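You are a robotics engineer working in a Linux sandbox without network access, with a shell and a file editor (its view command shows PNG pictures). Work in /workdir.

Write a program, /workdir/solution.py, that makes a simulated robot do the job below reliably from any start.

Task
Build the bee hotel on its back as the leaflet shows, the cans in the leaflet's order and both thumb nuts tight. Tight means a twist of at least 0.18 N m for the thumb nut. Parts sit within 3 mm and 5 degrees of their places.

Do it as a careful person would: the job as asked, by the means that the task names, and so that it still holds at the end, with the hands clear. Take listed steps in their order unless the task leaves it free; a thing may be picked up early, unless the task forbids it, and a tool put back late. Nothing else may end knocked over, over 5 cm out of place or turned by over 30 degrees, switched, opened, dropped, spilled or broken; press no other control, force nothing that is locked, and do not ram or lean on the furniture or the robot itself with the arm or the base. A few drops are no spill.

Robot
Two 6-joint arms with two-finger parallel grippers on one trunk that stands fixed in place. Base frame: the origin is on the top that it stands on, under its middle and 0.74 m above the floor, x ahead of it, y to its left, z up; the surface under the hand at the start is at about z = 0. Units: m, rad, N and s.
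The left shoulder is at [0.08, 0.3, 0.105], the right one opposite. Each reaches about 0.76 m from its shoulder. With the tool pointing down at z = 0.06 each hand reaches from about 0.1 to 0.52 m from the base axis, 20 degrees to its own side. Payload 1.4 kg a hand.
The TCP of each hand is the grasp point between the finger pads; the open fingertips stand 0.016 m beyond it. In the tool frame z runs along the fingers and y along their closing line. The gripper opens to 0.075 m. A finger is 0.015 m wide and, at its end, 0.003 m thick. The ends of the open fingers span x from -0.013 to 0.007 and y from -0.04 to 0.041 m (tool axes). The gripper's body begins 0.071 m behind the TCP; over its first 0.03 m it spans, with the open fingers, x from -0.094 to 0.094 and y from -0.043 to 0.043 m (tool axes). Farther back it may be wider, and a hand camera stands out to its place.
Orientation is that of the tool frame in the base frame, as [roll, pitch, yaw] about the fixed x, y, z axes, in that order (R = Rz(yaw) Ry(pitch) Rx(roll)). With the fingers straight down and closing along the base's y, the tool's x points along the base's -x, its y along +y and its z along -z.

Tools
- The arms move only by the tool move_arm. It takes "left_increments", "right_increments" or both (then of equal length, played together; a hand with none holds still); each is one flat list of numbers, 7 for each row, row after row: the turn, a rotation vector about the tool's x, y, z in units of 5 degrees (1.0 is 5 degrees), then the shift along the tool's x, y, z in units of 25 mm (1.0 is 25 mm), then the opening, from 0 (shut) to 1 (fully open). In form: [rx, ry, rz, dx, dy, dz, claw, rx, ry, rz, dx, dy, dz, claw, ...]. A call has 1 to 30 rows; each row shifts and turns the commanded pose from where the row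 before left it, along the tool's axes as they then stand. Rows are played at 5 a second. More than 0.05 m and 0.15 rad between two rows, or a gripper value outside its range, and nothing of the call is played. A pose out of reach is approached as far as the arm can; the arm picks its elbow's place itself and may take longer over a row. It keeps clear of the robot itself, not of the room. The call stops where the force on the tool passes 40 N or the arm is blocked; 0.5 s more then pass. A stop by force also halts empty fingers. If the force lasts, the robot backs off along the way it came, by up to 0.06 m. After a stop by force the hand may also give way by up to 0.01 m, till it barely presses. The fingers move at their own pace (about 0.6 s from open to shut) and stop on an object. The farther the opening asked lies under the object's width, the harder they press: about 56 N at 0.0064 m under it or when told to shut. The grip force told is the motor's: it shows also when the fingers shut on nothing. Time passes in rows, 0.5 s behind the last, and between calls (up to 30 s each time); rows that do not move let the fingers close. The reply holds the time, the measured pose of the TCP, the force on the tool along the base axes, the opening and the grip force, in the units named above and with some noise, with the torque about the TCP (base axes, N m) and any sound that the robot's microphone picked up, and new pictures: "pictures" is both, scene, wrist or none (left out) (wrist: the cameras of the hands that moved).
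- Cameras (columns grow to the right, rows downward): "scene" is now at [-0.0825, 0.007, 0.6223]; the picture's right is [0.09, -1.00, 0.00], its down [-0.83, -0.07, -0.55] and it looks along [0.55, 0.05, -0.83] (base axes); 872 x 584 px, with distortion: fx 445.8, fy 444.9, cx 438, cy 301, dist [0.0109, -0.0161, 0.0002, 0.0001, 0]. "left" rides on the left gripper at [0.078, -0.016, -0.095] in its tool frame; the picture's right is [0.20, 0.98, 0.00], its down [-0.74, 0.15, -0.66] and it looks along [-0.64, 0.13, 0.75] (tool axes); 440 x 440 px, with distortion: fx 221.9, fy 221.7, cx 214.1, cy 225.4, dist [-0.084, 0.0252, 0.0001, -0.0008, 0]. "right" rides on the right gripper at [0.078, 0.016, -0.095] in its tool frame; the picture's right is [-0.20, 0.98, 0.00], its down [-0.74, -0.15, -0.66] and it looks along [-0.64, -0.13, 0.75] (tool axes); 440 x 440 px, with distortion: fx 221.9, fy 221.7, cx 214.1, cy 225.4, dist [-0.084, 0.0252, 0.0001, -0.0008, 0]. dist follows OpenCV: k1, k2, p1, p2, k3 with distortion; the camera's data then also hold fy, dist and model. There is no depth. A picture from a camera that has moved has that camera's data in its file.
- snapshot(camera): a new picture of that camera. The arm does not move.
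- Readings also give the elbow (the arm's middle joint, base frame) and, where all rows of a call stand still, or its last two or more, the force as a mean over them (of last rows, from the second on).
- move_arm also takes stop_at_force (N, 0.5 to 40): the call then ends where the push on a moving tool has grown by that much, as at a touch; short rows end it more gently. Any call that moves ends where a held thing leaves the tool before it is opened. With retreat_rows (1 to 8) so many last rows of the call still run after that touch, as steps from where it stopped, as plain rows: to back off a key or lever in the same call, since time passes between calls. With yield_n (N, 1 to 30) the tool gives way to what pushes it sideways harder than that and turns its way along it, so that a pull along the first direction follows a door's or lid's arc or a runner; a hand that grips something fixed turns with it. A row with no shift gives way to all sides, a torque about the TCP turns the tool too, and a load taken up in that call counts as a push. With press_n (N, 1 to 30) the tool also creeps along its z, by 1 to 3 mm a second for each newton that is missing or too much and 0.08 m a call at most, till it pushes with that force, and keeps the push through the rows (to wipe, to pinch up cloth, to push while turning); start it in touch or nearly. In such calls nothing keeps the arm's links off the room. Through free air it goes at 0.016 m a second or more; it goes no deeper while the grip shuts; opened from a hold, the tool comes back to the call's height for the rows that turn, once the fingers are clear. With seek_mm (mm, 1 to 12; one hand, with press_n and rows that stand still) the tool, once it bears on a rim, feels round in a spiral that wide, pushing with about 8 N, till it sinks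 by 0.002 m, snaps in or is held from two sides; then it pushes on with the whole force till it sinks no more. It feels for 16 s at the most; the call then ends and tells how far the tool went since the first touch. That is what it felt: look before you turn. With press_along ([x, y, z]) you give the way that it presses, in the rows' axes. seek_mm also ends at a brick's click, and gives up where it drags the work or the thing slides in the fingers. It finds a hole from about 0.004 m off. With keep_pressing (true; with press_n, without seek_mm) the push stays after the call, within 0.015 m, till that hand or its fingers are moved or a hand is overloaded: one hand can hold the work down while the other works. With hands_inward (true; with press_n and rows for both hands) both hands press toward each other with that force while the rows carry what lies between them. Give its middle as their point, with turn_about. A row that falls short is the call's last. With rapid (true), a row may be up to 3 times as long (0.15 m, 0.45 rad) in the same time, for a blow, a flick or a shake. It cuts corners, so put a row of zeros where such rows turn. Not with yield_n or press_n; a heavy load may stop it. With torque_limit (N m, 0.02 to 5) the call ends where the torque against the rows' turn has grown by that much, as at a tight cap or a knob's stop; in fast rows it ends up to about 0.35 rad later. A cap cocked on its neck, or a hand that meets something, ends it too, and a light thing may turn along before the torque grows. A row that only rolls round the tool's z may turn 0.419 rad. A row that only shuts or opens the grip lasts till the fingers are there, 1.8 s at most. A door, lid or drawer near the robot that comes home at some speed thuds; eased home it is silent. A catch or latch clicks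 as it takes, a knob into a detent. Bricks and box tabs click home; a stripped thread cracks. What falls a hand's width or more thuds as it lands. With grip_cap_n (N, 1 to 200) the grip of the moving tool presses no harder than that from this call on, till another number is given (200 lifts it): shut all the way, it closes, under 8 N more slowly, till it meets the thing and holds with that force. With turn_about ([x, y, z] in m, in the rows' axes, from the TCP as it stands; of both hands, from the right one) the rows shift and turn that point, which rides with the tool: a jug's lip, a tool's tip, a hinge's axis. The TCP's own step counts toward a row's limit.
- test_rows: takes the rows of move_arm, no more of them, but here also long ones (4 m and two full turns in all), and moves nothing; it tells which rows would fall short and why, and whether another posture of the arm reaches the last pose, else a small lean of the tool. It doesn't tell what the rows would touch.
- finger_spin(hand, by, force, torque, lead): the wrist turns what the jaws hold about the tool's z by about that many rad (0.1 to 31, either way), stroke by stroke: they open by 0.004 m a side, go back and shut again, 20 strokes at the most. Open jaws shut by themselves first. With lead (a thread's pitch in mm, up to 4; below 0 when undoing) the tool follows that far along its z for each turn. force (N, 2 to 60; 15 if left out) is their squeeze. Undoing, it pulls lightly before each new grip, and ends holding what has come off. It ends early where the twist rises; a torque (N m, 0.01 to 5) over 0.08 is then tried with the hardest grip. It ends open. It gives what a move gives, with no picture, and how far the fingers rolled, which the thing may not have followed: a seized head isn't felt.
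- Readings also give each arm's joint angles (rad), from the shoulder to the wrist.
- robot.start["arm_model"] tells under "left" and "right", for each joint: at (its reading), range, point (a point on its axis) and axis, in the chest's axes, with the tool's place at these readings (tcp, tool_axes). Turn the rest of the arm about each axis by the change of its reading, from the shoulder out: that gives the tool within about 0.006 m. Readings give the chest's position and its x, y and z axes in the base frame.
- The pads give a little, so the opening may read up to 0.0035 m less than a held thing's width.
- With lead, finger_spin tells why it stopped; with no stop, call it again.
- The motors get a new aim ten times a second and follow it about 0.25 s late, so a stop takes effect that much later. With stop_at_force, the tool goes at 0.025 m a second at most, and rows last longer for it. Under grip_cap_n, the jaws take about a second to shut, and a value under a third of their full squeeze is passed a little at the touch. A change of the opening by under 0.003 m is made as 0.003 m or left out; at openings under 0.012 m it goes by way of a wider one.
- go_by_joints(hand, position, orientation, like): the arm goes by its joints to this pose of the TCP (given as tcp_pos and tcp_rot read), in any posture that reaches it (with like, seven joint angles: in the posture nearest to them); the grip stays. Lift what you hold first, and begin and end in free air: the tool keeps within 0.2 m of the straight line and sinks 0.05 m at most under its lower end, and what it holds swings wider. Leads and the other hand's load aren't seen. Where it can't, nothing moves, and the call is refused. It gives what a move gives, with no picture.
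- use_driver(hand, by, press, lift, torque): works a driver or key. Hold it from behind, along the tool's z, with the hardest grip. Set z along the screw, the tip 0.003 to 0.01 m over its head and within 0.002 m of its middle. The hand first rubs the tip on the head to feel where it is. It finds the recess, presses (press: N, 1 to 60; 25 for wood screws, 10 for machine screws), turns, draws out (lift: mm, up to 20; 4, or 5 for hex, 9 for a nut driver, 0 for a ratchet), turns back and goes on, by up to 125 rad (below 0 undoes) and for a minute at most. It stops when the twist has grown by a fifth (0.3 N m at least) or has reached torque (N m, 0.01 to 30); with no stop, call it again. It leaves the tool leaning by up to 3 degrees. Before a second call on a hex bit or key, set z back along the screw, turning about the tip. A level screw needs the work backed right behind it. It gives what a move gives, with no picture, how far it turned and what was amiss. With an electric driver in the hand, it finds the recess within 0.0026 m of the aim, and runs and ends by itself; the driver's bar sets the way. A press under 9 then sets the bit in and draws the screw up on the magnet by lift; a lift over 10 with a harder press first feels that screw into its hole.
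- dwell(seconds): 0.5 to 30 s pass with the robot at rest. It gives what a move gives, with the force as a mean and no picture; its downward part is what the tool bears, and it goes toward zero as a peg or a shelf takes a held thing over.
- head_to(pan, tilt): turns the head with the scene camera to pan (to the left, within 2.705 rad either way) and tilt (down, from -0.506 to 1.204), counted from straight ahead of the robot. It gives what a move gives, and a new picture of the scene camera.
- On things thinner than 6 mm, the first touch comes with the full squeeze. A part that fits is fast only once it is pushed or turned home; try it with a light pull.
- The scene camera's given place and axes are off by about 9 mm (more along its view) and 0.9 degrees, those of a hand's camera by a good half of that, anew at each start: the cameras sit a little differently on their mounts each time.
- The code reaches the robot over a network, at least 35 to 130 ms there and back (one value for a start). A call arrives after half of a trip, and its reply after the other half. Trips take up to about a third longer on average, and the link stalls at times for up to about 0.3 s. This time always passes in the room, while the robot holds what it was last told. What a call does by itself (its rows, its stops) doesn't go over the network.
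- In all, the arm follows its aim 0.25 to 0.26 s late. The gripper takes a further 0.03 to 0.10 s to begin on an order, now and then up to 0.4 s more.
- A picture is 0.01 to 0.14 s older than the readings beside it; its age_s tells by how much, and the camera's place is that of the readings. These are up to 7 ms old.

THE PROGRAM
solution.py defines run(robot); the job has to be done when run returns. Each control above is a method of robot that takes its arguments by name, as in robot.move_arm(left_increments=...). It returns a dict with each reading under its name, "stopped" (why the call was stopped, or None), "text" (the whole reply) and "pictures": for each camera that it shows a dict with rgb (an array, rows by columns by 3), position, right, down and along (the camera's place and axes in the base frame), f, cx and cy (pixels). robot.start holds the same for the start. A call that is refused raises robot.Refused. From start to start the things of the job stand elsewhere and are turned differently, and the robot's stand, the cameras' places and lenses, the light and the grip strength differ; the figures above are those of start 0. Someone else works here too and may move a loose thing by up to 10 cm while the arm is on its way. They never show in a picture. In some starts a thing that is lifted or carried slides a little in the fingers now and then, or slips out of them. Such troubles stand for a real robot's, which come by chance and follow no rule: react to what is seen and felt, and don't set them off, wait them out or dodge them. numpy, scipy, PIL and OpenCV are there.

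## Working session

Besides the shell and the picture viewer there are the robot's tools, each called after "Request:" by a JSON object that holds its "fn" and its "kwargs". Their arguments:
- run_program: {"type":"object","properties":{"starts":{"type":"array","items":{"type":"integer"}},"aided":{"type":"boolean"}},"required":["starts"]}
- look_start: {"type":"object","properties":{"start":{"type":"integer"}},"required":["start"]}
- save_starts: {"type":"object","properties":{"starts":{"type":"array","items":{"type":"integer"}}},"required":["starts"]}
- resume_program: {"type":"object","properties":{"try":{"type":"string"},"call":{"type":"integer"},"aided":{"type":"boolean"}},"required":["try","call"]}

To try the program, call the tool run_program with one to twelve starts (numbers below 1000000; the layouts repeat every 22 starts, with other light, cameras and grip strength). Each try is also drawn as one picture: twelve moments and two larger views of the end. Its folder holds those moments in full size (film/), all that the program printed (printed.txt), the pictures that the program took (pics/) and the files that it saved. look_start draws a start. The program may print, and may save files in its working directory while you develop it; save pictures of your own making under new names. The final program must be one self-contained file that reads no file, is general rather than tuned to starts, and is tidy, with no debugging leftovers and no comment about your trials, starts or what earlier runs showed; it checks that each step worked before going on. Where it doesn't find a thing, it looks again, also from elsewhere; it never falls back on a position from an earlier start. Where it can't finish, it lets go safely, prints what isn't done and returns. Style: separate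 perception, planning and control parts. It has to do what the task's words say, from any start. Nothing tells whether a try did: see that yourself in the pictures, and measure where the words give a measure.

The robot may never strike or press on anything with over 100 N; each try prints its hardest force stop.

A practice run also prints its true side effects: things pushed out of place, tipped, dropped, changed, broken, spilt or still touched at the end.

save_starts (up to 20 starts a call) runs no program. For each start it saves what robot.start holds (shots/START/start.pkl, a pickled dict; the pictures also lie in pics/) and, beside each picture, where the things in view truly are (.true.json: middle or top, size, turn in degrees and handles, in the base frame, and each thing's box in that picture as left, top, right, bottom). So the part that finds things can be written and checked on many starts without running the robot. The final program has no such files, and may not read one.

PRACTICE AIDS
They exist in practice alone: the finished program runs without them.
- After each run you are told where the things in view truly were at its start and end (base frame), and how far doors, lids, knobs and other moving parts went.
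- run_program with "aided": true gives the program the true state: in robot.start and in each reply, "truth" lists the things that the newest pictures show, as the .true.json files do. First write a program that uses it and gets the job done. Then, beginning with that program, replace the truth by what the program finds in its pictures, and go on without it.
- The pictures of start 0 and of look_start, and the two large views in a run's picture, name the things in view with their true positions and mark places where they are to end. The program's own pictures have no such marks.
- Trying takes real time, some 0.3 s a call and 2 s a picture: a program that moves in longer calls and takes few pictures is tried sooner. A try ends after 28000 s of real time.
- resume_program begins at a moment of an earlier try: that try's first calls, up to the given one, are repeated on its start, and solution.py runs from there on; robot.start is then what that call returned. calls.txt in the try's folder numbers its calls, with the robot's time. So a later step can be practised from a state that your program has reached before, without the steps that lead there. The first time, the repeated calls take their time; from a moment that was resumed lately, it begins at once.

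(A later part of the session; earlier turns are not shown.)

```bash
cd /workdir && cat src/b_things.py src/c_linkage.py
```

```text
# ======================================================================================
# The kit. A thing's origin is the middle of its foot; the frame's x points to the gable.
# ======================================================================================

FLOOR, POCKET, SHELF, WALL, STUD_TOP = 10.0, 26.3, 42.5, 56.0, 76.8     # heights in the frame
SLOTS = (-54.8, 11.2)
CORK_HOLES = ((33.9, 53.9), (33.9, -53.9))
LOG_HOLE = (45.8, 0.0)
STUDS = ((87.3, 45.0), (87.3, -45.0))
CAN_SPOTS = ((-86.8, 55.8), (-86.8, 0.0), (-86.8, -55.8))   # left to right, as the leaflet draws them
BLOCK_HOLES = [(x * 13.45, y * 21.0) for x in (1, -1) for y in (3, 1, -1, -3)]
RACK_HOLES = [(x * 21.0, y * 22.0, 6.0) for x in (1, -1) for y in (3, 1, -1, -3)]
STAND_SLOTS = [(-26.0, 0.0, 8.0), (26.0, 0.0, 8.0)]
ROOF_THICKNESS = 14.0
THREAD, THREAD_PITCH, THREAD_MOUTH = 5.7, 1.0, 1.9      # a nut's way down its stud, and how far it sinks before that
BLOCK_SPOT, BLOCK_HOLE_DEPTH = (-21.8, 0.0), 40.0
CAN_COLOURS = ("red", "yellow", "blue")
CAN_DRAWINGS = ((75, 138, 18, 52), (130, 185, 106, 142))    # the areas of the leaflet that show the cans in their places
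TURN_STEP = 15 * DEG


def frame_shape():
    shape = Shape()
    outer = np.array([(-126.5, -97), (58.2, -97), (126, 0), (58.2, 97), (-126.5, 97)])
    inner = np.array([(-114.8, -84.8), (51.7, -84.8), (111.5, 0), (51.7, 84.8), (-114.8, 84.8)])
    for i in range(5):
        shape.add_slab([outer[i - 1], outer[i], inner[i], inner[i - 1]], 0, WALL, "cedar", 45)
    shape.add_slab(inner, 0, FLOOR, "cedar", 45)
    shape.add_slab(rectangle(16.5, 74, -70.3, 70.3), 0, SHELF, "cedar", 45)
    shape.add_walls(outer, 1.5, WALL)
    shape.add_path(inner[1:4], WALL)
    shape.add_path(inner[[4, 0]], WALL)
    shape.add_line((74, -45, SHELF), (74, 45, SHELF))
    for side in (-1, 1):
        cheeks = [slot + half for slot in SLOTS for half in (-4.35, 4.35)]
        notches = zip(np.repeat(cheeks, 2), side * np.array([84.8, 89.8, 89.8, 84.8] * 2))
        shape.add_path([(-114.8, side * 84.8), *notches, (51.7, side * 84.8)], WALL)
        for x in cheeks:
            shape.add_line((x, side * 84.8, FLOOR), (x, side * 84.8, WALL), 0.5)
        shape.add_line((16.5, side * 70.3, SHELF), (55, side * 70.3, SHELF))
    for centre, radius in zip((*CORK_HOLES, LOG_HOLE), (10.95, 10.95, 23.65)):
        shape.add_ring(centre, radius, SHELF)
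    for stud in STUDS:
        shape.add_rod(3.05, WALL, STUD_TOP, None, centre=stud, end_weights=(0, 1))
    return shape


def box_shape(depth, length, height, paint, **options):
    shape = Shape()
    shape.add_box(depth, length, height, paint, **options)
    return shape


def block_shape():
    shape = box_shape(56.2, 168, 62, "pine", foot=1.5)
    for hole in BLOCK_HOLES:
        shape.add_hole(hole, 8.47, 62)
    return shape


def cane_shape():
    shape = Shape()
    shape.add_rod(7.88, 1.2, 72, "bamboo", end_weights=(1, 0))
    shape.add_ring((0, 0), 7.4, 71.6)
    shape.add_ring((0, 0), 4.85, 72, 0.25, dark=1)
    return shape


def can_shape(colour):
    shape = Shape()
    shape.add_rod(26.2, 1.5, 72, colour, "reeds", end_weights=(0.6, 0))
    shape.add_ring((0, 0), 25.0, 72, dark=1)
    return shape


def cork_shape():
    shape = Shape()
    shape.add_rod(10.35, 2, 45, "cork")
    shape.add_hole((0, 0), 2.5, 45)
    return shape


def log_shape():
    shape = Shape()
    shape.add_rod(22.8, 3.5, 54, "bark", "pine")
    shape.add_hole((0, 0), 2.8, 54)
    return shape


def roof_shape():
    shape = Shape()
    outline = np.array([(52.1, 0), (-23.4, 107.8), (-55.2, 107.8), (20.3, 0), (-55.2, -107.8), (-23.4, -107.8)])
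    shape.add_slab(outline[:4], 0, ROOF_THICKNESS, "green")
    shape.add_slab(outline[[3, 4, 5, 0]], 0, ROOF_THICKNESS, "green")
    shape.add_walls(outline, 0, ROOF_THICKNESS, 0.6)
    for _, y in STUDS:
        shape.add_ring((0, y), 3.3, ROOF_THICKNESS, dark=1)
    return shape


def nut_shape(rim=12.1):
    """From the side its flat top stands out, and from above the wider knurl."""
    shape = Shape()
    shape.from_above = nut_shape(12.8) if rim < 12.8 else None
    shape.add_rod(12.95, 3.5, 14, "brass", end_weights=(0.6, 0))
    shape.add_rod(8, 0, 3.5, None, end_weights=(0.6, 0))
    shape.add_ring((0, 0), rim, 14)
    shape.add_ring((0, 0), 3.0, 0, dark=-1)
    shape.add_hole((0, 0), 3.0, 14)
    return shape


def on_leaflet(places):
    """Points of the leaning A3 sheet, given as (to the left of its middle, up from its foot)."""
    places = np.asarray(places, float)
    return places[..., :1] * (0, 1, 0) + places[..., 1:] * (math.sin(30 * DEG), 0, math.cos(30 * DEG)) + 2 * UP


def leaflet_shape():
    shape, facing = Shape(), (-math.cos(30 * DEG), 0, math.sin(30 * DEG))
    sheet = on_leaflet(rectangle(-210, 210, 0, 298))
    shape.solids.append(Solid(np.vstack([sheet, sheet * (1, 1, 0) + (5, 0, 0)])))
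    outlines = [rectangle(-210, 210, 0, 298)[[0, 1, 2, 3, 0]],
                [(134, 62), (139, 35), (139, 26), (87, 12), (66, 53)], [(-73, 53), (-73, 10), (-124, 10), (-124, 53)],
                [(-71, 58), (-99, 79), (-127, 58)]]
    steps = [(y, z) for y in (151, 50, -50, -151) for z in (219, 131)]
    outlines += [np.add(step, [(16, 21), (32, -10), (32, -20), (-14, -31), (-29, 1)]) for step in steps]
    for corners in map(on_leaflet, outlines):
        for start, end in zip(corners, corners[1:]):
            shape.add_line(start, end)
    for centre in [*steps, (102, 47), (-99, 40)]:
        shape.add_spots(on_leaflet(np.add(centre, [(-16, 8), (20, -15), (-8, -20), (2, 15)])), facing, "print")
        shape.add_spots(on_leaflet(np.add(centre, [(-42, 0), (41, 12), (25, -31), (-35, -22)])), facing, "paper")
    shape.add_spots(on_leaflet([(y, 286) for y in range(-190, 40, 40)] + [(185, 30), (0, 30), (-185, 30)]), facing, "paper")
    shape.add_spots(on_leaflet([(118, 78), (90, 83), (69, 65), (-78, 61), (-99, 74), (-120, 61)]), facing, "green")
    return shape


@dataclass(eq=False)
class Kind:
    name: str
    shape: Shape
    period: float = 0.0         # the turn after which it looks the same; 0 for a round thing
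    count: int = 1
    least: tuple = (0.5, 0.55)  # the colour score and the edge score at which it counts as found
    contents: tuple = ()        # (kind, place) of what stands in it at first
    width: float = 0.0          # between the fingers
    depth: float = 0.0          # how far the fingertips reach below its top
    mass: float = 0.0           # kg
    lead_in: float = 2.0        # how far off sideways it still finds its seat
    holds: tuple = ((0.0, 0.0, 0.0),)   # where to grip it: x, y and the heading along the fingers' faces
    roomy: bool = False         # whether its seat leaves it room to stand off its place
    twist: float = 0.0          # how far it is turned in its seat before it is let go
    righted: "Kind" = None      # what a fallen part becomes by a quarter turn towards standing
    quarter: np.ndarray = None  # the axes of that kind in its own

    @property
    def upright(self):
        return self.righted.upright if self.righted else self

    @property
    def standing(self):
        """The axes of the upright kind in its own."""
        return self.quarter @ self.righted.standing if self.righted else np.eye(4)

    @property
    def height(self):
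        return self.shape.corners()[:, 2].max()

    @property
    def foot(self):
        """The corners of its foot; just the middle for a round thing."""
        corners = self.shape.corners()
        return corners[corners[:, 2] < 0.1] if self.period else np.zeros((1, 3))

    def turns(self):
        """The turns about its axis that leave it the same."""
        return level_poses([(0, 0, yaw) for yaw in np.arange(0, 2 * math.pi - 1e-6, self.period or TURN_STEP)])


def tipped(kind, name, yaw, period, depth, holds, shape=None):
    """The form of a fallen part from which a quarter turn about its y axis leads to a kind, turned by yaw."""
    rotation = turn([0, 90 * DEG, 0]) @ turn([0, 0, yaw])
    corners = kind.shape.corners() @ rotation.T
    low, high = corners.min(0), corners.max(0)
    quarter = pose_of(rotation, -(low + high) / 2 * (1, 1, 0) - low[2] * UP)
    return replace(kind, name=f"{kind.upright.name} {name}", shape=Shape().with_contents([(shape or kind.shape, quarter)]),
                   period=period, width=high[1] - low[1], depth=depth, twist=0.0, righted=kind, quarter=quarter,
                   holds=tuple(itertools.product(holds, [0], (0, math.pi))))


def fallen_rod(kind, underside=None):
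    """A round part on its side and, if the paint of its underside tells that from its top, on its head."""
    radius, shape = kind.width / 2, kind.shape.with_contents([])
    if underside:
        shape.add_spots(at_height(np.vstack([circle(0.78 * radius, 10), circle(1, 3)]), 0), -UP, underside)
    end = kind.height / 2 - min(0.3 * kind.height, 12)
    lying = tipped(kind, "on its side", 0, math.pi * (2 if underside else 1), radius + min(radius - 1.5, 11), (end, 0, -end), shape)
    return (lying, tipped(lying, "on its head", 0, 0, max(kind.depth, 12.5), [0])) if underside else (lying,)


def fallen_box(kind, period, depth):
    """A long part on its end, and on the side that it can only leave by way of that."""
    end = tipped(kind, "on its end", 90 * DEG, period, 70, [kind.height / 2 - 10])
    return end, tipped(end, "on its side", 90 * DEG, period, depth, (10, 35, -35))


DIVIDER = Kind("divider", box_shape(8.1, 177.6, 45, "pine", foot=0.7), math.pi, 2, (0.4, 0.5),
               width=8.1, depth=11.5, mass=0.035, lead_in=1.0, holds=((0, -16, 90 * DEG),))
BLOCK = Kind("block", block_shape(), math.pi, 1, (0.5, 0.66), width=56.2, depth=14, mass=0.25, holds=((0, 0, 90 * DEG),))
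CANE = Kind("cane", cane_shape(), 0, 8, width=15.7, depth=15, mass=0.008, lead_in=1.6)
CANS = {colour: Kind(f"{colour} can", can_shape(colour), 0, 1, (0.45, 0.58), width=52.4, depth=20, mass=0.06, roomy=True)
        for colour in CAN_COLOURS}
CORK = Kind("cork", cork_shape(), 0, 2, (0.65, 0.55), width=20.7, depth=11, mass=0.004)
LOG = Kind("log", log_shape(), 0, 1, (0.55, 0.6), width=45.6, depth=18, mass=0.05)
ROOF = Kind("roof", roof_shape(), 2 * math.pi, 1, (0.42, 0.6), width=26.0, depth=11.5, mass=0.05, lead_in=1.0,
            holds=tuple((36.2 - 0.7 * y, side * y, side * -55 * DEG + back)
                        for y in (24, 70) for side in (-1, 1) for back in (0, math.pi)))
NUT = Kind("thumb nut", nut_shape(), 0, 2, (0.6, 0.6), width=25.9, depth=10.5, mass=0.03, lead_in=0.8, twist=30 * DEG)
FRAME = Kind("frame", frame_shape(), 2 * math.pi, 1, (0.5, 0.6))
LEAFLET = Kind("leaflet", leaflet_shape(), 2 * math.pi, 1, (0.4, 0.45))
RACK = Kind("rack", box_shape(80, 180, 26, "grey"), math.pi, 1, (0.45, 0.55), tuple((CANE, hole) for hole in RACK_HOLES))
STAND = Kind("stand", box_shape(90, 100, 22, "grey", pitch=12), math.pi, 1, (0.33, 0.48),
             tuple((DIVIDER, slot) for slot in STAND_SLOTS))
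ON_THE_TABLE = (FRAME, LEAFLET, RACK, BLOCK, STAND, ROOF, *CANS.values(), LOG, NUT, CORK)
FALLEN = {DIVIDER: fallen_box(DIVIDER, math.pi, 7), BLOCK: fallen_box(BLOCK, 2 * math.pi, 20), ROOF: (),
          CANE: fallen_rod(CANE), LOG: fallen_rod(LOG), CORK: fallen_rod(CORK, "cork"), NUT: fallen_rod(NUT, "brass"),
          **{can: fallen_rod(can, colour) for colour, can in CANS.items()}}


# ======================================================================================
# The robot's body. The gripper is given in the tool's axes, x towards its camera.
# ======================================================================================

HANDS = ("left", "right")
FINGERTIP = 16.0
FULL_OPENING, FULL_GRIP = 75.0, 200
FIXTURES = [Solid.prism(circle(56, 12), 0, 45),
            Solid(np.vstack([at_height(circle(32, 12), 45), at_height(circle(32, 12, (-125, 0)), 400)])),
            *(Solid.prism(rectangle(24, 96, y - 102, y + 102), 0, 6) for y in (-300, 300)),
            *(Solid.prism(circle(50, 12, (60, y)), 0, 140) for y in (-300, 300))]
ARM_FEET = [Solid(np.vstack([at_height(rectangle(24, 96, y - 102, y + 102), 0), at_height(circle(36, 12, (60, y)), 70)]))
            for y in (-300, 300)]       # hulls round the plates on which the arms stand
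BODY_ZONES = [((44, 0, 0), (-172, 0, 500), 39), ((0, 0, 28), (0, 0, 30), 71),      # capsules that the robot keeps its hands out of
              *(((61, y, 0), (61, y, 139), 60) for y in (-300, 300)),
              *(((65, y - 80, 41), (65, y + 80, 41), 51) for y in (-300, 300))]


def other_hand(hand):
    return HANDS[1 - HANDS.index(hand)]


@functools.lru_cache(maxsize=None)
def gripper_solids(opening):
    """Two tips, two finger roots, the rail, the motor and the camera."""
    def finger(side, sections):
        return Solid([(x, side * (opening / 2 + y), z) for z, back, thickness in sections
                      for x, y in ((7.5, 0), (7.5, thickness), (back, 0), (back, thickness / 2))])

    tips = [finger(side, [(FINGERTIP, -5, 2.8), (-13.5, -30, 7.6)]) for side in (-1, 1)]
    roots = [finger(side, [(-13.5, -30, 7.6), (-52, -64, 25), (-71, -70, 25)]) for side in (-1, 1)]
    return (*tips, *roots, Solid.prism(rectangle(-108, 5, -50, 50), -101, -69),
            Solid.prism(circle(36, 8, (-44, 0)), -200, -100),
            Solid([(x, y, z) for y in (-40, 40) for x, z in ((58, -75), (94, -85), (100, -118), (-10, -135), (-10, -100))]))


def guard_points(hand, opening):
    """The points of a gripper that must not enter a zone round the robot's body."""
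    pairs = [(x, side * y, z) for x, y, z in ((-5, opening / 2 + 12, -7), (-43, opening / 2 + 26, -48), (-79, 50, -70), (-5, 50, -60))
             for side in (-1, 0, 1)]
    return np.array([*pairs, (-22, 0, -206), (80, -18 if hand == "left" else 18, -118)], float)


def finger_shape(hand, opening):
    """The edges by which a hand's camera sees its own fingers."""
    shape, near = Shape(), -1 if hand == "left" else 1
    for side, outer, inner in (
            (near, [(6.6, 2.8, 14), (6.7, 7.6, -13.4), (6.7, 25.2, -55.6), (6.4, 25.3, -63.8)], (-0.6, 2.5)),
            (-near, [(6.6, 3.0, 14), (7.1, 7.4, -13.7), (6.7, 23.1, -50.3), (5.3, 24.7, -63.3)], (-0.3, 2.5))):
        for path in (outer, [(-6.0, inner[0], 12), (-52.8, inner[1], -40)]):
            corners = (np.array(path) + (0, opening / 2, 0)) * (1, side, 1)
            for start, end in zip(corners, corners[1:]):
                shape.add_line(start, end)
    return shape


def arm_solids(linkage):
    """Hulls round the links at their home pose, each with the number of the joint that carries it."""
    def hull(*balls):
        ball = np.vstack([at_height(circle(1, 8), 0), at_height(circle(0.65, 4), 0.9), at_height(circle(0.65, 4), -0.9)])
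        return Solid(np.vstack([centre + radius * ball for centre, radius in balls]))

    foot, shoulder, elbow, knuckle, yaw, _ = linkage.pivots
    back = unit(np.cross(knuckle - elbow, linkage.axes[2]))
    return [(0, hull((foot - 35 * UP, 48), (foot, 48), (shoulder, 48))), (1, hull((shoulder, 40), (elbow, 44))),
            (2, hull((elbow, 52), (elbow + 60 * back + 0.25 * (knuckle - elbow), 52))),
            (2, hull((elbow + 60 * back + 0.25 * (knuckle - elbow), 44), (knuckle + 25 * back, 50))),
            (3, hull((knuckle, 44), (yaw, 38)))]


# ======================================================================================
# The arms' kinematics
# ======================================================================================

JOINTS = [0, 1, 3, 4, 5, 6]     # the readings hold a seventh joint that this arm lacks
LEAST_ELBOW = 0.6               # a straighter arm does not come to rest


class Linkage:
    """One arm as the motors read it: a turning base, three joints in a plane, wrist yaw and roll."""

    def __init__(self, start, hand):
        model, chest = start["arm_model"][hand], np.array(start["chest position"]) * 1000
        self.home = np.array(model["at"])[JOINTS]
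        self.low, self.high = np.array(model["range"])[JOINTS].T
        self.low[2] = max(self.low[2], LEAST_ELBOW)
        self.pivots = np.array(model["point"])[JOINTS] * 1000 + chest
        self.axes = unit(np.array(model["axis"], float)[JOINTS])
        self.skews = np.array([skew(axis) for axis in self.axes])
        self.tool = pose_of(Rotation.from_matrix(np.array(model["tool_axes"]).T).as_matrix(),
                            np.array(model["tcp"]) * 1000 + chest)
        self.base = self.pivots[0] * [1, 1, 0]
        wrist = self.pivots[5] + self.axes[5] * (self.axes[5] @ (self.pivots[4] - self.pivots[5]))
        self.wrist = apply(inverse(self.tool), wrist)
        outward = unit((wrist - self.base) * [1, 1, 0])
        shoulder, elbow, knuckle, wrist = ((point - self.base) @ (outward + 1j * UP)
                                           for point in (*self.pivots[1:4], wrist))
        self.shoulder, self.upper, self.fore = shoulder, abs(elbow - shoulder), abs(knuckle - elbow)
        self.knuckle = (knuckle - wrist) * np.exp(-1j * np.angle(1j * self.tool[:3, 2] @ (outward + 1j * UP)))
        self.signs = np.sign([self.axes[0] @ UP, -1, -1, -1, self.axes[4] @ outward, self.axes[5] @ self.tool[:3, 2]])
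        self.home_bends = self.bends(self.tool)[0]

    def frames(self, joints):
        """How far each of the six links is displaced from its home pose; joints may be stacked."""
        angles = (np.asarray(joints, float) - self.home)[..., None, None]
        rotations = np.eye(3) + np.sin(angles) * self.skews + (1 - np.cos(angles)) * (self.skews @ self.skews)
        frames = np.zeros(rotations.shape[:-2] + (4, 4))
        frames[..., :3, :3], frames[..., 3, 3] = rotations, 1
        frames[..., :3, 3] = self.pivots - (rotations @ self.pivots[..., None])[..., 0]
        for link in range(1, 6):
            frames[..., link, :, :] = frames[..., link - 1, :, :] @ frames[..., link, :, :]
        return frames

    def forward(self, joints):
        return self.frames(joints)[..., 5, :, :] @ self.tool

    def hinges(self, joints):
        """A point on each joint's axis, and that axis."""
        frames = self.frames(joints)
        return ((frames[..., :3, :3] @ self.pivots[..., None])[..., 0] + frames[..., :3, 3],
                (frames[..., :3, :3] @ self.axes[..., None])[..., 0])

    def jacobian(self, joints):
        """The tool's twist for a turn of each joint."""
        tool, (pivots, axes) = self.forward(joints), self.hinges(joints)
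        return np.hstack([axes @ tool[:3, :3], np.cross(axes, tool[:3, 3] - pivots) @ tool[:3, :3]]).T

    def bends(self, tools):
        """The six angles that put the tool at each pose, and whether the arm is long enough."""
        wrist = tools[..., :3, :3] @ self.wrist + tools[..., :3, 3] - self.base
        heading = np.arctan2(wrist[..., 1], wrist[..., 0])
        outward = unit(wrist * [1, 1, 0])
        plane, fingers = outward + 1j * UP, tools[..., :3, 2]
        pitch = np.angle(1j * (fingers * plane).sum(-1))
        yaw = np.arcsin(np.clip((fingers * np.cross(UP, outward)).sum(-1), -1, 1))
        ahead = np.cos(pitch)[..., None] * outward + np.sin(pitch)[..., None] * UP
        roll = np.arctan2((tools[..., :3, 1] * ahead).sum(-1), -(tools[..., :3, 0] * ahead).sum(-1))
        span = (wrist * plane).sum(-1) + self.knuckle * np.exp(1j * pitch) - self.shoulder
        cosine = (self.upper ** 2 + np.abs(span) ** 2 - self.fore ** 2) / (2 * self.upper * np.abs(span))
        upper = np.angle(span) + np.arccos(np.clip(cosine, -1, 1))
        fore = np.angle(span - self.upper * np.exp(1j * upper))
        return np.stack([heading, upper, fore - upper, pitch - fore, yaw, roll], -1), np.abs(cosine) < 1

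    def solve(self, tools):
        """Joints for each pose of the tool, and by how much they stay within their ranges."""
        bends, long_enough = self.bends(tools)
        joints = self.home + self.signs * (bends - self.home_bends)
        return joints, np.where(long_enough, np.minimum(joints - self.low, self.high - joints).min(-1), -1.0)
```

```bash
cd /workdir && cat src/d_view.py src/e_search.py
```

```text
# ======================================================================================
# Perception: pictures
# ======================================================================================

# A paint's logarithmic green, red over green and blue over green, less the table's; then their deviations.
PAINTS = {
    "table": ((0.0, 0.0, 0.0), (0.45, 0.035, 0.05)),
    "cedar": ((-0.67, 0.24, -0.11), (0.4, 0.05, 0.07)),
    "pine": ((-0.27, 0.12, -0.14), (0.3, 0.045, 0.06)),
    "hole": ((-1.3, 0.12, -0.4), (0.45, 0.25, 0.4)),
    "bamboo": ((-0.38, 0.04, -0.41), (0.35, 0.04, 0.1)),
    "grey": ((-0.62, -0.045, 0.135), (0.35, 0.045, 0.06)),
    "red": ((-1.15, 0.88, 0.0), (0.4, 0.22, 0.12)),
    "yellow": ((-0.15, 0.1, -1.05), (0.4, 0.08, 0.3)),
    "blue": ((-0.75, -0.4, 0.67), (0.4, 0.15, 0.18)),
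    "reeds": ((-0.8, 0.08, -0.02), (0.4, 0.07, 0.09)),
    "cork": ((-0.35, 0.15, -0.12), (0.35, 0.045, 0.055)),
    "bark": ((-1.08, 0.065, 0.045), (0.3, 0.05, 0.07)),
    "green": ((-0.5, -0.62, -0.22), (0.4, 0.16, 0.1)),
    "brass": ((-0.4, 0.16, -0.77), (0.45, 0.07, 0.2)),
    "paper": ((0.2, -0.14, 0.24), (0.3, 0.05, 0.07)),
    "print": ((-0.5, 0.08, 0.0), (0.45, 0.15, 0.17)),
}


def sample(image, pixels):
    """Bilinear values of an image at pixels of any shape (..., 2)."""
    flat = np.asarray(pixels, np.float32).reshape(-1, 2)
    padded = np.zeros((-(-len(flat) // 512) * 512 or 512, 2), np.float32)
    padded[:len(flat)] = flat
    values = cv2.remap(image, padded.reshape(-1, 512, 2), None, cv2.INTER_LINEAR, borderMode=cv2.BORDER_REPLICATE)
    return values.reshape((-1,) + image.shape[2:])[:len(flat)].reshape(np.shape(pixels)[:-1] + image.shape[2:])


class View:
    """One picture with its lens, and the camera's pose as the robot reads it."""

    def __init__(self, camera, picture):
        self.camera = camera
        self.rgb = np.asarray(picture["rgb"])[..., :3]
        self.image = self.rgb.astype(np.float32)
        self.size = np.array(self.rgb.shape[1::-1])
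        self.focal = np.array([picture["f"], picture.get("fy", picture["f"])], float)
        self.centre = np.array([picture["cx"], picture["cy"]], float)
        self.lens = np.array(picture.get("dist", np.zeros(5)), float)
        axes = np.array([picture["right"], picture["down"], picture["along"]]).T
        self.read_pose = pose_of(Rotation.from_matrix(axes).as_matrix(), np.array(picture["position"]) * 1000)
        self.gradients, self.likenesses = {}, {}
        self.table_tint = None

    def project(self, points):
        """Pixels of points that are given in the camera's axes."""
        depth = np.maximum(points[..., 2], 1.0)
        x, y = np.clip(points[..., 0] / depth, -2, 2), np.clip(points[..., 1] / depth, -2, 2)
        k1, k2, p1, p2, k3 = self.lens
        r2 = x * x + y * y
        gain = 1 + r2 * (k1 + r2 * (k2 + r2 * k3))
        return np.stack([x * gain + 2 * p1 * x * y + p2 * (r2 + 2 * x * x),
                         y * gain + 2 * p2 * x * y + p1 * (r2 + 2 * y * y)], -1) * self.focal + self.centre

    def rays(self, pixels):
        pixels = np.asarray(pixels, float)
        rays = np.concatenate([(pixels - self.centre) / self.focal, np.ones(pixels.shape[:-1] + (1,))], -1)
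        for _ in range(8):
            rays[..., :2] += (pixels - self.project(rays)) / self.focal
        return rays

    def shows(self, points, pixels=None, border=3):
        pixels = self.project(points) if pixels is None else pixels
        ahead = points[..., 2] > np.maximum(10, 0.55 * np.linalg.norm(points[..., :2], axis=-1))
        return ahead & (pixels > border).all(-1) & (pixels < self.size - 1 - border).all(-1)

    def coarse_rays(self):
        """The rays of every other column and row."""
        return self.rays(grid(0, self.size[0] - 1, 0, self.size[1] - 1, 2))

    def tints(self):
        return np.log(cv2.GaussianBlur(self.image, (0, 0), 0.7) + 6) @ np.float32([[0, 1, 0], [1, -1, -1], [0, 0, 1]])

    def likeness(self, paint):
        """For each pixel, from 0 to 1, how surely it shows this paint and not the table."""
        def kernel(name):
            mean, deviation = np.float32(PAINTS[name])
            return 1 / (1 + (((self.tints - self.table_tint - mean) / deviation) ** 2).sum(-1) / 6) ** 4

        if paint not in self.likenesses:
            own = kernel(paint)
            self.likenesses[paint] = own if paint == "table" else own / (own + self.likeness("table") + 0.04)
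        return self.likenesses[paint]

    def gradient(self, blur):
        """The colour gradients along columns and rows, relative to the local brightness."""
        if blur not in self.gradients:
            smooth = cv2.GaussianBlur(self.image, (0, 0), blur)
            level = cv2.GaussianBlur(self.image.mean(2), (0, 0), 5)[..., None] + 25
            self.gradients[blur] = [cv2.Sobel(smooth, -1, dx, 1 - dx, ksize=3, scale=(blur + 0.5) / 8) / level
                                    for dx in (1, 0)]
        return self.gradients[blur]

    def contrast(self, pixels, normals, dark, blur):
        """How strong an edge across each normal is; with dark set, only one that darkens that way."""
        along_u, along_v = (sample(image, pixels) for image in self.gradient(blur))
        across = along_u * normals[..., :1] + along_v * normals[..., 1:]
        mean = across.mean(-1, keepdims=True)
        strength = np.sqrt(mean[..., 0] ** 2 + 6 * ((across - mean) ** 2).mean(-1))
        return np.where(dark * mean[..., 0] > 0, 0, strength)


@dataclass
class Fit:
    pose: np.ndarray            # of the thing, in the camera's axes
    information: np.ndarray     # what the picture tells about that pose's twist
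    pull: np.ndarray            # how the picture draws on that twist, against the expectation
    score: float                # the share of the model's edges that the picture shows
    surprise: float             # the squared distance from the expected pose, in deviations
    count: int


class Outline:
    """The visible edge points of one thing in one view, for finding that thing's pose."""

    def __init__(self, view, shape, pose, blockers):
        """pose is the thing in the camera's axes; blockers are (solid, its pose there, margin)."""
        self.view = view
        points, tangents, weights, dark, strokes = shape.edges(inverse(pose)[:3, 3])
        keep = view.shows(apply(pose, points))
        own = [(solid, pose, -0.25) for solid in shape.solids]
        keep[keep] = in_sight(apply(pose, points[keep]), own + blockers)
        self.points, self.tangents, self.weights, self.dark, self.strokes = (
            values[keep] for values in (points, tangents, weights, dark, strokes))

    def project(self, pose):
        """Pixels and normals of the points, and how a twist of the thing moves each along its normal."""
        nudges = np.vstack([np.zeros(3), 0.01 * np.eye(3)])
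        pixels, *nudged = self.view.project(apply(pose, self.points + nudges[:, None]))
        slopes = (np.stack(nudged, -1) - pixels[..., None]) / 0.01
        along = unit(np.einsum("nij,nj->ni", slopes, self.tangents))
        normals = np.c_[along[:, 1], -along[:, 0]]
        pull = np.einsum("ni,nij->nj", normals, slopes)
        return pixels, normals, np.c_[np.cross(self.points, pull), pull]

    def match(self, pose, reach):
        """Each point's distance to the nearest good edge, the trust in that edge, and the slopes."""
        pixels, normals, slopes = self.project(pose)
        steps = np.arange(-math.ceil(2 * reach + 1), math.ceil(2 * reach + 1) + 0.1, 0.5)
        along = np.c_[-normals[:, 1], normals[:, 0]]
        spots = pixels[:, None] + steps[:, None] * normals[:, None]
        strength = sum(self.view.contrast(spots + side * along[:, None], normals[:, None], self.dark[:, None], 0.6)
                       for side in (-1, 0, 1)) / 3
        before, here, after = strength[:, :-2], strength[:, 1:-1], strength[:, 2:]
        peaks = (here >= before) & (here > after)
        merit = peaks * here / (here + 0.06) * np.exp(-0.5 * (steps[1:-1] / reach) ** 2)
        rows, best = np.arange(len(pixels)), merit.argmax(1)
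        before, here, after = before[rows, best], here[rows, best], after[rows, best]
        offsets = steps[1:-1][best] + 0.25 * (before - after) / np.minimum(before - 2 * here + after, -1e-9)
        trust = peaks[rows, best] * here ** 2 / (here ** 2 + 0.03 ** 2)
        return np.clip(offsets, steps[0], steps[-1]), trust, slopes

    def blur_of(self, pose, prior):
        """By how many pixels the edges may lie off."""
        slopes = self.project(pose)[2]
        return math.sqrt(np.percentile(((slopes @ prior) * slopes).sum(1), 80))

    def fit(self, start, expected, prior, reach):
        """Draws the model from start onto the picture's edges, beginning so many pixels off."""
        pose, stiffness = start, np.linalg.inv(prior)
        for reach in [wide for wide in (6, 4, 3, 2, 1.5) if wide <= reach] + [1.2, 1.0]:
            offsets, trust, slopes = self.match(pose, reach)
            pull, step = stiffness @ twist_between(pose, expected), np.zeros(6)
            for _ in range(3):
                weights = 4 * trust * self.weights / (1 + ((offsets - slopes @ step) / (0.45 * reach)) ** 2) ** 2
                information = slopes.T @ (weights[:, None] * slopes)
                step = np.linalg.solve(information + stiffness, slopes.T @ (weights * offsets) + pull)
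            pose = twisted(pose, step)
        hits = trust * np.exp(-0.5 * ((offsets - slopes @ step) / 0.6) ** 2)
        twist = twist_between(expected, pose)
        return Fit(pose, information, stiffness @ twist, np.average(hits, weights=self.weights),
                   twist @ stiffness @ twist, len(hits))

    def likely_poses(self, pose, prior, count):
        """The poses, among many drawn from the prior, at which most edges meet edges of the picture."""
        step = max(1, len(self.points) // 70)
        points, dark, normals = self.points[::step], self.dark[::step], self.project(pose)[1][::step]
        draws, root = np.random.default_rng(0).normal(size=(900, 6)), np.linalg.cholesky(prior)
        width = self.blur_of(pose, prior)
        for blur in (2.5, 1.5, 1.5):
            twists = draws @ root.T
            turned = Rotation.from_rotvec(twists[:, :3]).as_matrix() @ points.T
            pixels = self.view.project(apply(pose, turned.transpose(0, 2, 1) + twists[:, None, 3:]))
            contrast = self.view.contrast(pixels, normals, dark, blur)
            order = np.argsort(0.002 * (draws ** 2).sum(1) - (contrast / (contrast + 0.06)).mean(1))
            best = []
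            for index in order[:200]:
                if len(best) < 8 and all(np.abs(pixels[index] - pixels[other]).mean() > blur for other in best):
                    best.append(index)
            jitter = np.random.default_rng(1).normal(size=(60, 1, 6)) * min(1.0, 1.2 * blur / width)
            draws = np.vstack([draws[best], (draws[best] + jitter).reshape(-1, 6)])
        return [twisted(pose, twists[index]) for index in best[:count]]


def in_sight(points, blockers):
    """Which points, in a camera's axes, no blocker hides; blockers are (solid, its pose there, margin)."""
    clear, rays = np.ones(len(points), bool), unit(points)
    for solid, pose, margin in blockers:
        centre = pose[:3, :3] @ solid.centre + pose[:3, 3]
        near = clear & (centre @ centre - np.maximum(rays @ centre, 0) ** 2 < (solid.radius + 2 * abs(margin)) ** 2)
        if near.any():
            back = inverse(pose)
            clear[near] = ~solid.hides(back[:3, 3], apply(back, points[near]), margin)
    return clear


def best_fit(view, shape, expected, prior, blockers, least=12):
    """Fits a shape that is expected at a pose in the camera's axes; None if too little of it shows."""
    outline = Outline(view, shape, expected, blockers)
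    if len(outline.points) < least:
        return None
    blur = outline.blur_of(expected, prior)
    fit = outline.fit(expected, expected, prior, max(1.5, 2 * blur))
    if blur > 2:
        fits = [outline.fit(start, expected, prior, 3) for start in outline.likely_poses(expected, prior, 3)]
        fit = max([fit, *fits], key=lambda fit: fit.score - 0.003 * fit.surprise)
    if blur > 1:
        outline = Outline(view, shape, fit.pose, blockers)
        fit = outline.fit(fit.pose, expected, prior, 1.5) if len(outline.points) >= least else None
    return fit


# ======================================================================================
# Perception: searching a picture for a thing by its colours
# ======================================================================================

class Search:
    """Looks for things in one view from a known pose. They count where they stand so far ahead of the blockers."""

    UNSEEN = 0.3    # what a hidden spot counts

    def __init__(self, view, camera, blockers, ahead=12):
        self.view, self.eye, self.to_camera, self.blockers = view, camera[:3, 3], inverse(camera), blockers
        self.depths = np.full(view.coarse_rays.shape[:2], 1e5, np.float32)
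        for solid, pose, margin in blockers:
            self.draw(solid, pose, margin)
        self.depths -= ahead

    def draw(self, solid, pose, margin):
        """Enters the depth of a solid's front for each pixel that it covers."""
        corners = apply(pose, solid.corners + unit(solid.corners - solid.centre) * margin)
        if (corners[:, 2] > 5).all():
            mask, planes = np.zeros(self.depths.shape, np.uint8), solid.planes @ inverse(pose)
            cv2.fillConvexPoly(mask, cv2.convexHull((self.view.project(corners) / 2).round().astype(np.int32)), 1)
            fronts, covered = planes[planes[:, 3] > 0], mask > 0
            depths = fronts[:, 3] / np.maximum(-self.view.coarse_rays[covered] @ fronts[:, :3].T, 1e-6)
            self.depths[covered] = np.minimum(self.depths[covered], np.minimum(depths.max(1, initial=0), corners[:, 2].max()))

    def visible(self, points):
        """Pixels of points in the base frame, and whether each is in plain sight."""
        seen = apply(self.to_camera, points).astype(np.float32)
        pixels = self.view.project(seen)
        columns, rows = np.moveaxis(np.clip(pixels + 1, 0, self.view.size - 1).astype(int) // 2, -1, 0)
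        return pixels, self.view.shows(seen, pixels) & (self.depths[rows, columns] > seen[..., 2])

    def table_tint(self):
        """The table's colour in this picture, if enough of it shows."""
        pixels, visible = self.visible(at_height(grid(100, 480, -400, 400, 10), 0))
        pixels = pixels[visible]
        tints = sample(self.view.tints, pixels[sample(self.view.image, pixels).max(-1) < 245])
        return np.median(tints, 0) if len(tints) > 60 else None

    def colour_scores(self, shape, poses, limit=150):
        """For each pose in the base frame: how well the spots have their paints, and the surroundings not."""
        step = max(1, len(shape.spots) // limit)
        spots, normals, paints = shape.spots[::step], shape.normals[::step], shape.paints[::step]
        rotations = poses[:, :3, :3].transpose(0, 2, 1)
        points = spots @ rotations + poses[:, None, :3, 3]
        weights = np.clip(((normals @ rotations) * unit(self.eye - points)).sum(-1) - 0.15, 0, 0.5)
        pixels, visible = self.visible(points)
        logs, shares = 0, 1e-6
        for paint in set(paints):
            own = paints == paint
            values = np.where(visible[:, own], sample(self.view.likeness(paint), pixels[:, own]), self.UNSEEN)
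            weight = weights[:, own].sum(1) + 1e-6
            logs += np.sqrt(weight) * np.log((values * weights[:, own]).sum(1) / weight + 0.03)
            shares += np.sqrt(weight)
        middle, bearings = pixels.mean(1, keepdims=True), circle(1, 8)
        halo = middle + (1.3 * ((pixels - middle) @ bearings.T).max(1) + 3)[..., None] * bearings
        return np.exp(logs / shares) * (1 - 0.6 * sample(self.view.likeness(shape.main_paint()), halo).mean(1))

    def candidates(self, shape, rest, yaws, area, count):
        """The likeliest poses of a shape that lies as rest does, within an area and a range of yaws."""
        corners = apply(rest, shape.corners())
        radius, height = np.linalg.norm(corners[:, :2], axis=1).max(), corners[:, 2].mean()
        pitch = float(np.clip(radius / 7, 3.5, 14))
        yaw_pitch = 1.8 * pitch / radius if yaws[1] > yaws[0] else 0
        places = grid(*area, pitch)
        pixels, visible = self.visible(places @ np.eye(2, 3) + (*corners[:, :2].mean(0), height))
        density = sample(self.view.likeness(shape.main_paint()), pixels) * visible
        near, wide = (ndimage.uniform_filter(density, max(1, round(size * radius / pitch))) for size in (1, 3.5))
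        order = np.argsort((0.7 * wide - near).ravel())[:600 if yaw_pitch else 3000]
        places = places.reshape(-1, 2)[order[near.ravel()[order] > 0.04]]
        trials = np.array([(*place, yaw) for place in places for yaw in np.arange(yaws[0], yaws[1] + 1e-6, yaw_pitch or 1)])
        nudges = np.array(list(itertools.product((-1, 0, 1), (-1, 0, 1), (-1, 0, 1) if yaw_pitch else (0,))))
        best = []
        for level in range(4 if len(trials) else 0):
            scores = np.concatenate([self.colour_scores(shape, level_poses(part) @ rest, 200 if level else 50)
                                     for part in np.array_split(trials, 1 + len(trials) // 2000)])
            best = []
            for index in np.argsort(-scores)[:400]:
                if len(best) < 2 * count and all(
                        np.linalg.norm(trials[index, :2] - other[:2]) > min(0.8 * radius, 30) or
                        abs(wrap(trials[index, 2] - other[2], max(yaws[1] - yaws[0], 3))) > 0.5 for _, other in best):
                    best.append((scores[index], trials[index]))
            trials = np.vstack([trial + nudges * (pitch, pitch, yaw_pitch) * 0.7 / 1.8 ** level for _, trial in best])
        return [(score, level_poses(trial) @ rest) for score, trial in best[:count]]


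def propped_poses(searches, shape, relief, tilts, area, count):
    """By the colours in several views: the likeliest poses of a shape that rests on other things, tilted about y and x."""
    dice, corners = np.random.default_rng(0), shape.corners()
    size, ends = np.ptp(corners, axis=0).max(), shape.rods[0][0] if shape.rods else corners
    points, seeds = skin(shape.solids, max(5.0, size / 12)), dice.uniform((*area[::2], 0), (*area[1::2], 130), (200000, 3))
    density = dice.random(len(seeds))
    for search in searches:
        pixels, visible = search.visible(seeds)
        density *= np.where(visible, sample(search.view.likeness(shape.main_paint()), pixels), search.UNSEEN) + 0.05

    def judge(trials):
        poses = level_poses(trials[:, :3])
        poses[:, :3, :3] = Rotation.from_euler("ZYX", trials[:, 2:]).as_matrix()
        poses, hangs = relief.rested(poses @ pose_of(None, -corners.mean(0)), points)
        colours = np.mean([search.colour_scores(shape, poses, 70) for search in searches], 0)
        return poses, colours * (0.55 + 0.45 * np.exp(-(hangs / 12) ** 2))

    places = np.tile(seeds[np.argsort(-density)[:1500], :2], (8, 1)) + dice.normal(size=(12000, 2)) * size / 10
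    trials = np.c_[places, dice.uniform(-math.pi, math.pi, len(places)), dice.uniform(-1, 1, (len(places), 2)) ** 3 * tilts]
    for level in range(9):
        poses, scores = map(np.concatenate, zip(*map(judge, np.array_split(trials, 1 + len(trials) // 1500))))
        marks, best = np.sort(apply_each(poses, ends), 1), []
        for index in np.argsort(-scores)[:1000]:
            if len(best) < 48 - 5 * level and (np.abs(marks[best] - marks[index]).max((1, 2)) > size / 6).all():
                best.append(index)
        jitter = dice.normal(size=(60, 1, 5)) * np.r_[size / 10, size / 10, 0.25, 0.25 * np.array(tilts)] * 0.72 ** level
        trials = np.vstack([trials[best], (trials[best] + jitter).reshape(-1, 5)])
        trials[:, 3:] = np.clip(trials[:, 3:], np.negative(tilts), tilts)
    return poses[best[:count]]


def joint_fit(searches, shape, pose):
    """Fits a shape to the edges in several views; gives a fit with their mean score, and the pose in the base frame."""
    for _ in range(2):
        doubt, fits = spread(4, 4), []
        for search in searches:
            fit = best_fit(search.view, shape, search.to_camera @ pose, doubt + spread(0.4, 1.2), search.blockers, 16)
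            if fit:
                fits.append(fit)
                pose, doubt = inverse(search.to_camera) @ fit.pose, np.linalg.inv(np.linalg.inv(doubt) + 0.2 * fit.information)
    return fits and replace(fits[0], score=np.average([fit.score for fit in fits], weights=[fit.count for fit in fits])), pose
```

```bash
cd /workdir && cat src/f_world.py
```

```text
# ======================================================================================
# Perception: one Kalman filter holds where every thing, camera and hand truly is
# ======================================================================================

def spread(turns, shifts):
    """The covariance of a twist from its deviations, in degrees and mm."""
    return np.diag(np.r_[np.broadcast_to(turns, 3) * DEG, np.broadcast_to(shifts, 3)] ** 2)


class Belief:
    """The joint covariance of all estimates, each of which owns a slice of it."""

    def __init__(self):
        self.covariance = np.zeros((0, 0))
        self.owners = []

    def enrol(self, owner, covariance):
        span = slice(len(self.covariance), len(self.covariance) + len(covariance))
        self.covariance = np.pad(self.covariance, (0, len(covariance)))
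        self.covariance[span, span] = covariance
        self.owners.append(owner)
        return span

    def reset(self, span, covariance):
        self.covariance[span], self.covariance[:, span] = 0, 0
        self.covariance[span, span] = covariance

    def loosen(self, span, covariance):
        self.covariance[span, span] += covariance

    def fade(self, span, kept, deviations):
        """Keeps only a share of what is known about some estimates."""
        self.covariance[span] *= kept[:, None]
        self.covariance[:, span] *= kept
        self.loosen(span, np.diag((1 - kept ** 2) * deviations ** 2))

    def relative(self, origin, node):
        """The pose of node in origin's axes, and its twist for a change of each estimate."""
        if origin is None:
            return node.placed()
        (start, start_slopes), (end, end_slopes) = origin.placed(), node.placed()
        pose = inverse(start) @ end
        return pose, end_slopes - adjoint(inverse(pose)) @ start_slopes

    def doubt(self, slopes):
        return slopes @ self.covariance @ slopes.T

    def fuse(self, slopes, floor, information, pull):
        """Takes in a measurement of a twist, in information form; floor is its own further scatter."""
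        link = self.covariance @ slopes.T
        gain = link @ np.linalg.inv(np.eye(len(floor)) + information @ (slopes @ link + floor))
        change = gain @ pull
        self.covariance -= gain @ information @ link.T
        self.covariance = (self.covariance + self.covariance.T) / 2
        for owner in self.owners:
            owner.correct(change[owner.span])


class Node:
    """Something with an estimated pose in its parent's axes; no parent means the base frame."""

    def __init__(self, belief, parent, local, covariance):
        self.belief, self.parent, self.local = belief, parent, local
        self.span = belief.enrol(self, covariance)

    def correct(self, twist):
        self.local = twisted(self.local, twist)

    def pose(self):
        return self.parent.pose() @ self.local if self.parent else self.local

    def placed(self):
        """The pose in the base frame, and its twist for a change of each estimate."""
        pose, slopes = self.local, np.zeros((6, len(self.belief.covariance)))
        if self.parent:
            above, slopes = self.parent.placed()
            pose, slopes = above @ pose, adjoint(inverse(pose)) @ slopes
        slopes[:, self.span] += np.eye(6)
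        return pose, slopes

    def put(self, parent, local, covariance):
        """Starts the estimate afresh."""
        self.parent, self.local = parent, local
        self.belief.reset(self.span, covariance)

    def reframe(self, axes):
        """Keeps the estimate, but gives it for other axes, which ride with the old ones."""
        self.local, slopes, covariance = self.local @ axes, adjoint(inverse(axes)), self.belief.covariance
        covariance[self.span] = slopes @ covariance[self.span]
        covariance[:, self.span] = covariance[:, self.span] @ slopes.T

    def attach(self, parent):
        """Keeps the estimate, but lets it ride with another parent."""
        self.local, slopes = self.belief.relative(parent, self)
        self.parent, covariance = parent, self.belief.covariance
        covariance[self.span] = slopes @ covariance
        covariance[:, self.span] = covariance @ slopes.T


class Tool:
    """Where a hand truly is: its reading, plus the joints' offsets, sag and backlash."""

    MASSES = np.array([1.3, 1.0, 0.45, 0.4, 0.7])                       # kg, from the upper arm to the gripper
    SAG = np.array([0, 0.055, 0.03, 0.26, 0.45, 0]) * DEG               # per N m
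    PLAY = np.array([0, 0, 0, 0.16, 0.05, 0]) * DEG                     # towards the load
    BACKLASH = np.array([0.15, 0.055, 0.03, 0.05, 0.12, 0.04]) * DEG    # against the last motion
    DRIFT = np.array([0.06, 0.08, 0.08, 0.12, 0.1, 0.1]) * DEG          # changes slowly with the posture
    SLACK = np.array([0.04, 0.03, 0.03, 0.045, 0.045, 0.04]) * DEG      # new with each move
    JOLT = np.diag(np.r_[np.zeros(18), 0.1, 0.15, 0.15, 0.5, 0.3, 0.1, np.zeros(6)] * DEG) ** 2    # a rare jump in the drift

    def __init__(self, belief, linkage, root):
        self.belief, self.linkage, self.root = belief, linkage, root
        self.values = np.r_[np.zeros(6), self.SAG, self.PLAY, np.zeros(12)]
        offsets = np.array([0.8, 0.8, 0.8, 1.7, 1.5, 2.5]) * DEG
        self.span = belief.enrol(self, np.diag(np.r_[offsets, self.SAG * 0.4, self.PLAY * 0.6, self.DRIFT, self.SLACK] ** 2))
        self.reading, self.lag, self.opening = linkage.home, np.zeros(6), FULL_OPENING
        self.held, self.gap, self.known = None, 0.0, None

    def correct(self, change):
        self.values, self.known = self.values + change, None

    def follow(self, read_pose, opening):
        """Takes in a new reading."""
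        reading = self.linkage.solve(read_pose)[0]
        step = reading - self.reading
        kept = np.repeat(np.exp(-np.abs(step).max() / np.array([0.6, 0.004])), 6)
        self.values[-12:] *= kept
        self.belief.fade(slice(self.span.stop - 12, self.span.stop), kept, np.r_[self.DRIFT, self.SLACK])
        self.lag = np.clip(self.lag - step, -self.BACKLASH, self.BACKLASH)
        self.reading, self.opening, self.known = reading, opening, None

    def torques(self, joints, links=1.0):
        """What the weights of the links and of the load do to each joint, in N m."""
        tool, (pivots, axes) = self.linkage.forward(joints), self.linkage.hinges(joints)
        on_tool = np.array([(-30, 0, -90, 1), (0, 0, 25, 1)]) @ np.swapaxes(tool[..., :3, :], -1, -2)
        centres = np.concatenate([(pivots[..., 1:3, :] + pivots[..., 2:4, :]) / 2, pivots[..., 4:, :], on_tool], -2)
        masses = np.r_[links * self.MASSES, self.load()] * np.triu(np.ones((6, 6)), -1)
        arms = masses @ centres - masses.sum(1)[:, None] * pivots
        return (np.cross(arms, -0.00981 * UP) * axes).sum(-1)

    def load(self):
        return self.held.kind.mass if self.held else 0.0

    def features(self, joints):
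        torques = self.torques(joints)
        ones = np.ones_like(torques)
        return np.stack([ones, torques, np.tanh(torques / 0.05), ones, ones], -2)

    def error(self, joints):
        """What the joints truly stand beyond their readings."""
        return (self.features(joints) * self.values.reshape(5, 6)).sum(-2) + self.lag

    def joints(self):
        return self.reading + self.error(self.reading)

    def joints_for(self, poses):
        """The true joints for each true pose of the tool, and how far their readings stay within range."""
        joints, margin = self.linkage.solve(inverse(self.root.pose()) @ poses)
        readings = joints - self.error(joints)
        spare = np.minimum(readings - self.linkage.low, self.linkage.high - readings).min(-1)
        return joints, np.where(margin > -1, spare, -1)

    def pose_at(self, joints):
        return self.root.pose() @ self.linkage.forward(joints)

    def pose(self):
        return self.placed()[0]

    def placed(self):
        if self.known is None:
            joints = self.joints()
            own = self.linkage.jacobian(joints) @ np.hstack([np.diag(row) for row in self.features(self.reading)])
            self.known = self.linkage.forward(joints), own
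        (local, own), (above, slopes) = self.known, self.root.placed()
        slopes = adjoint(inverse(local)) @ slopes
        slopes[:, self.span] += own
        return above @ local, slopes
```

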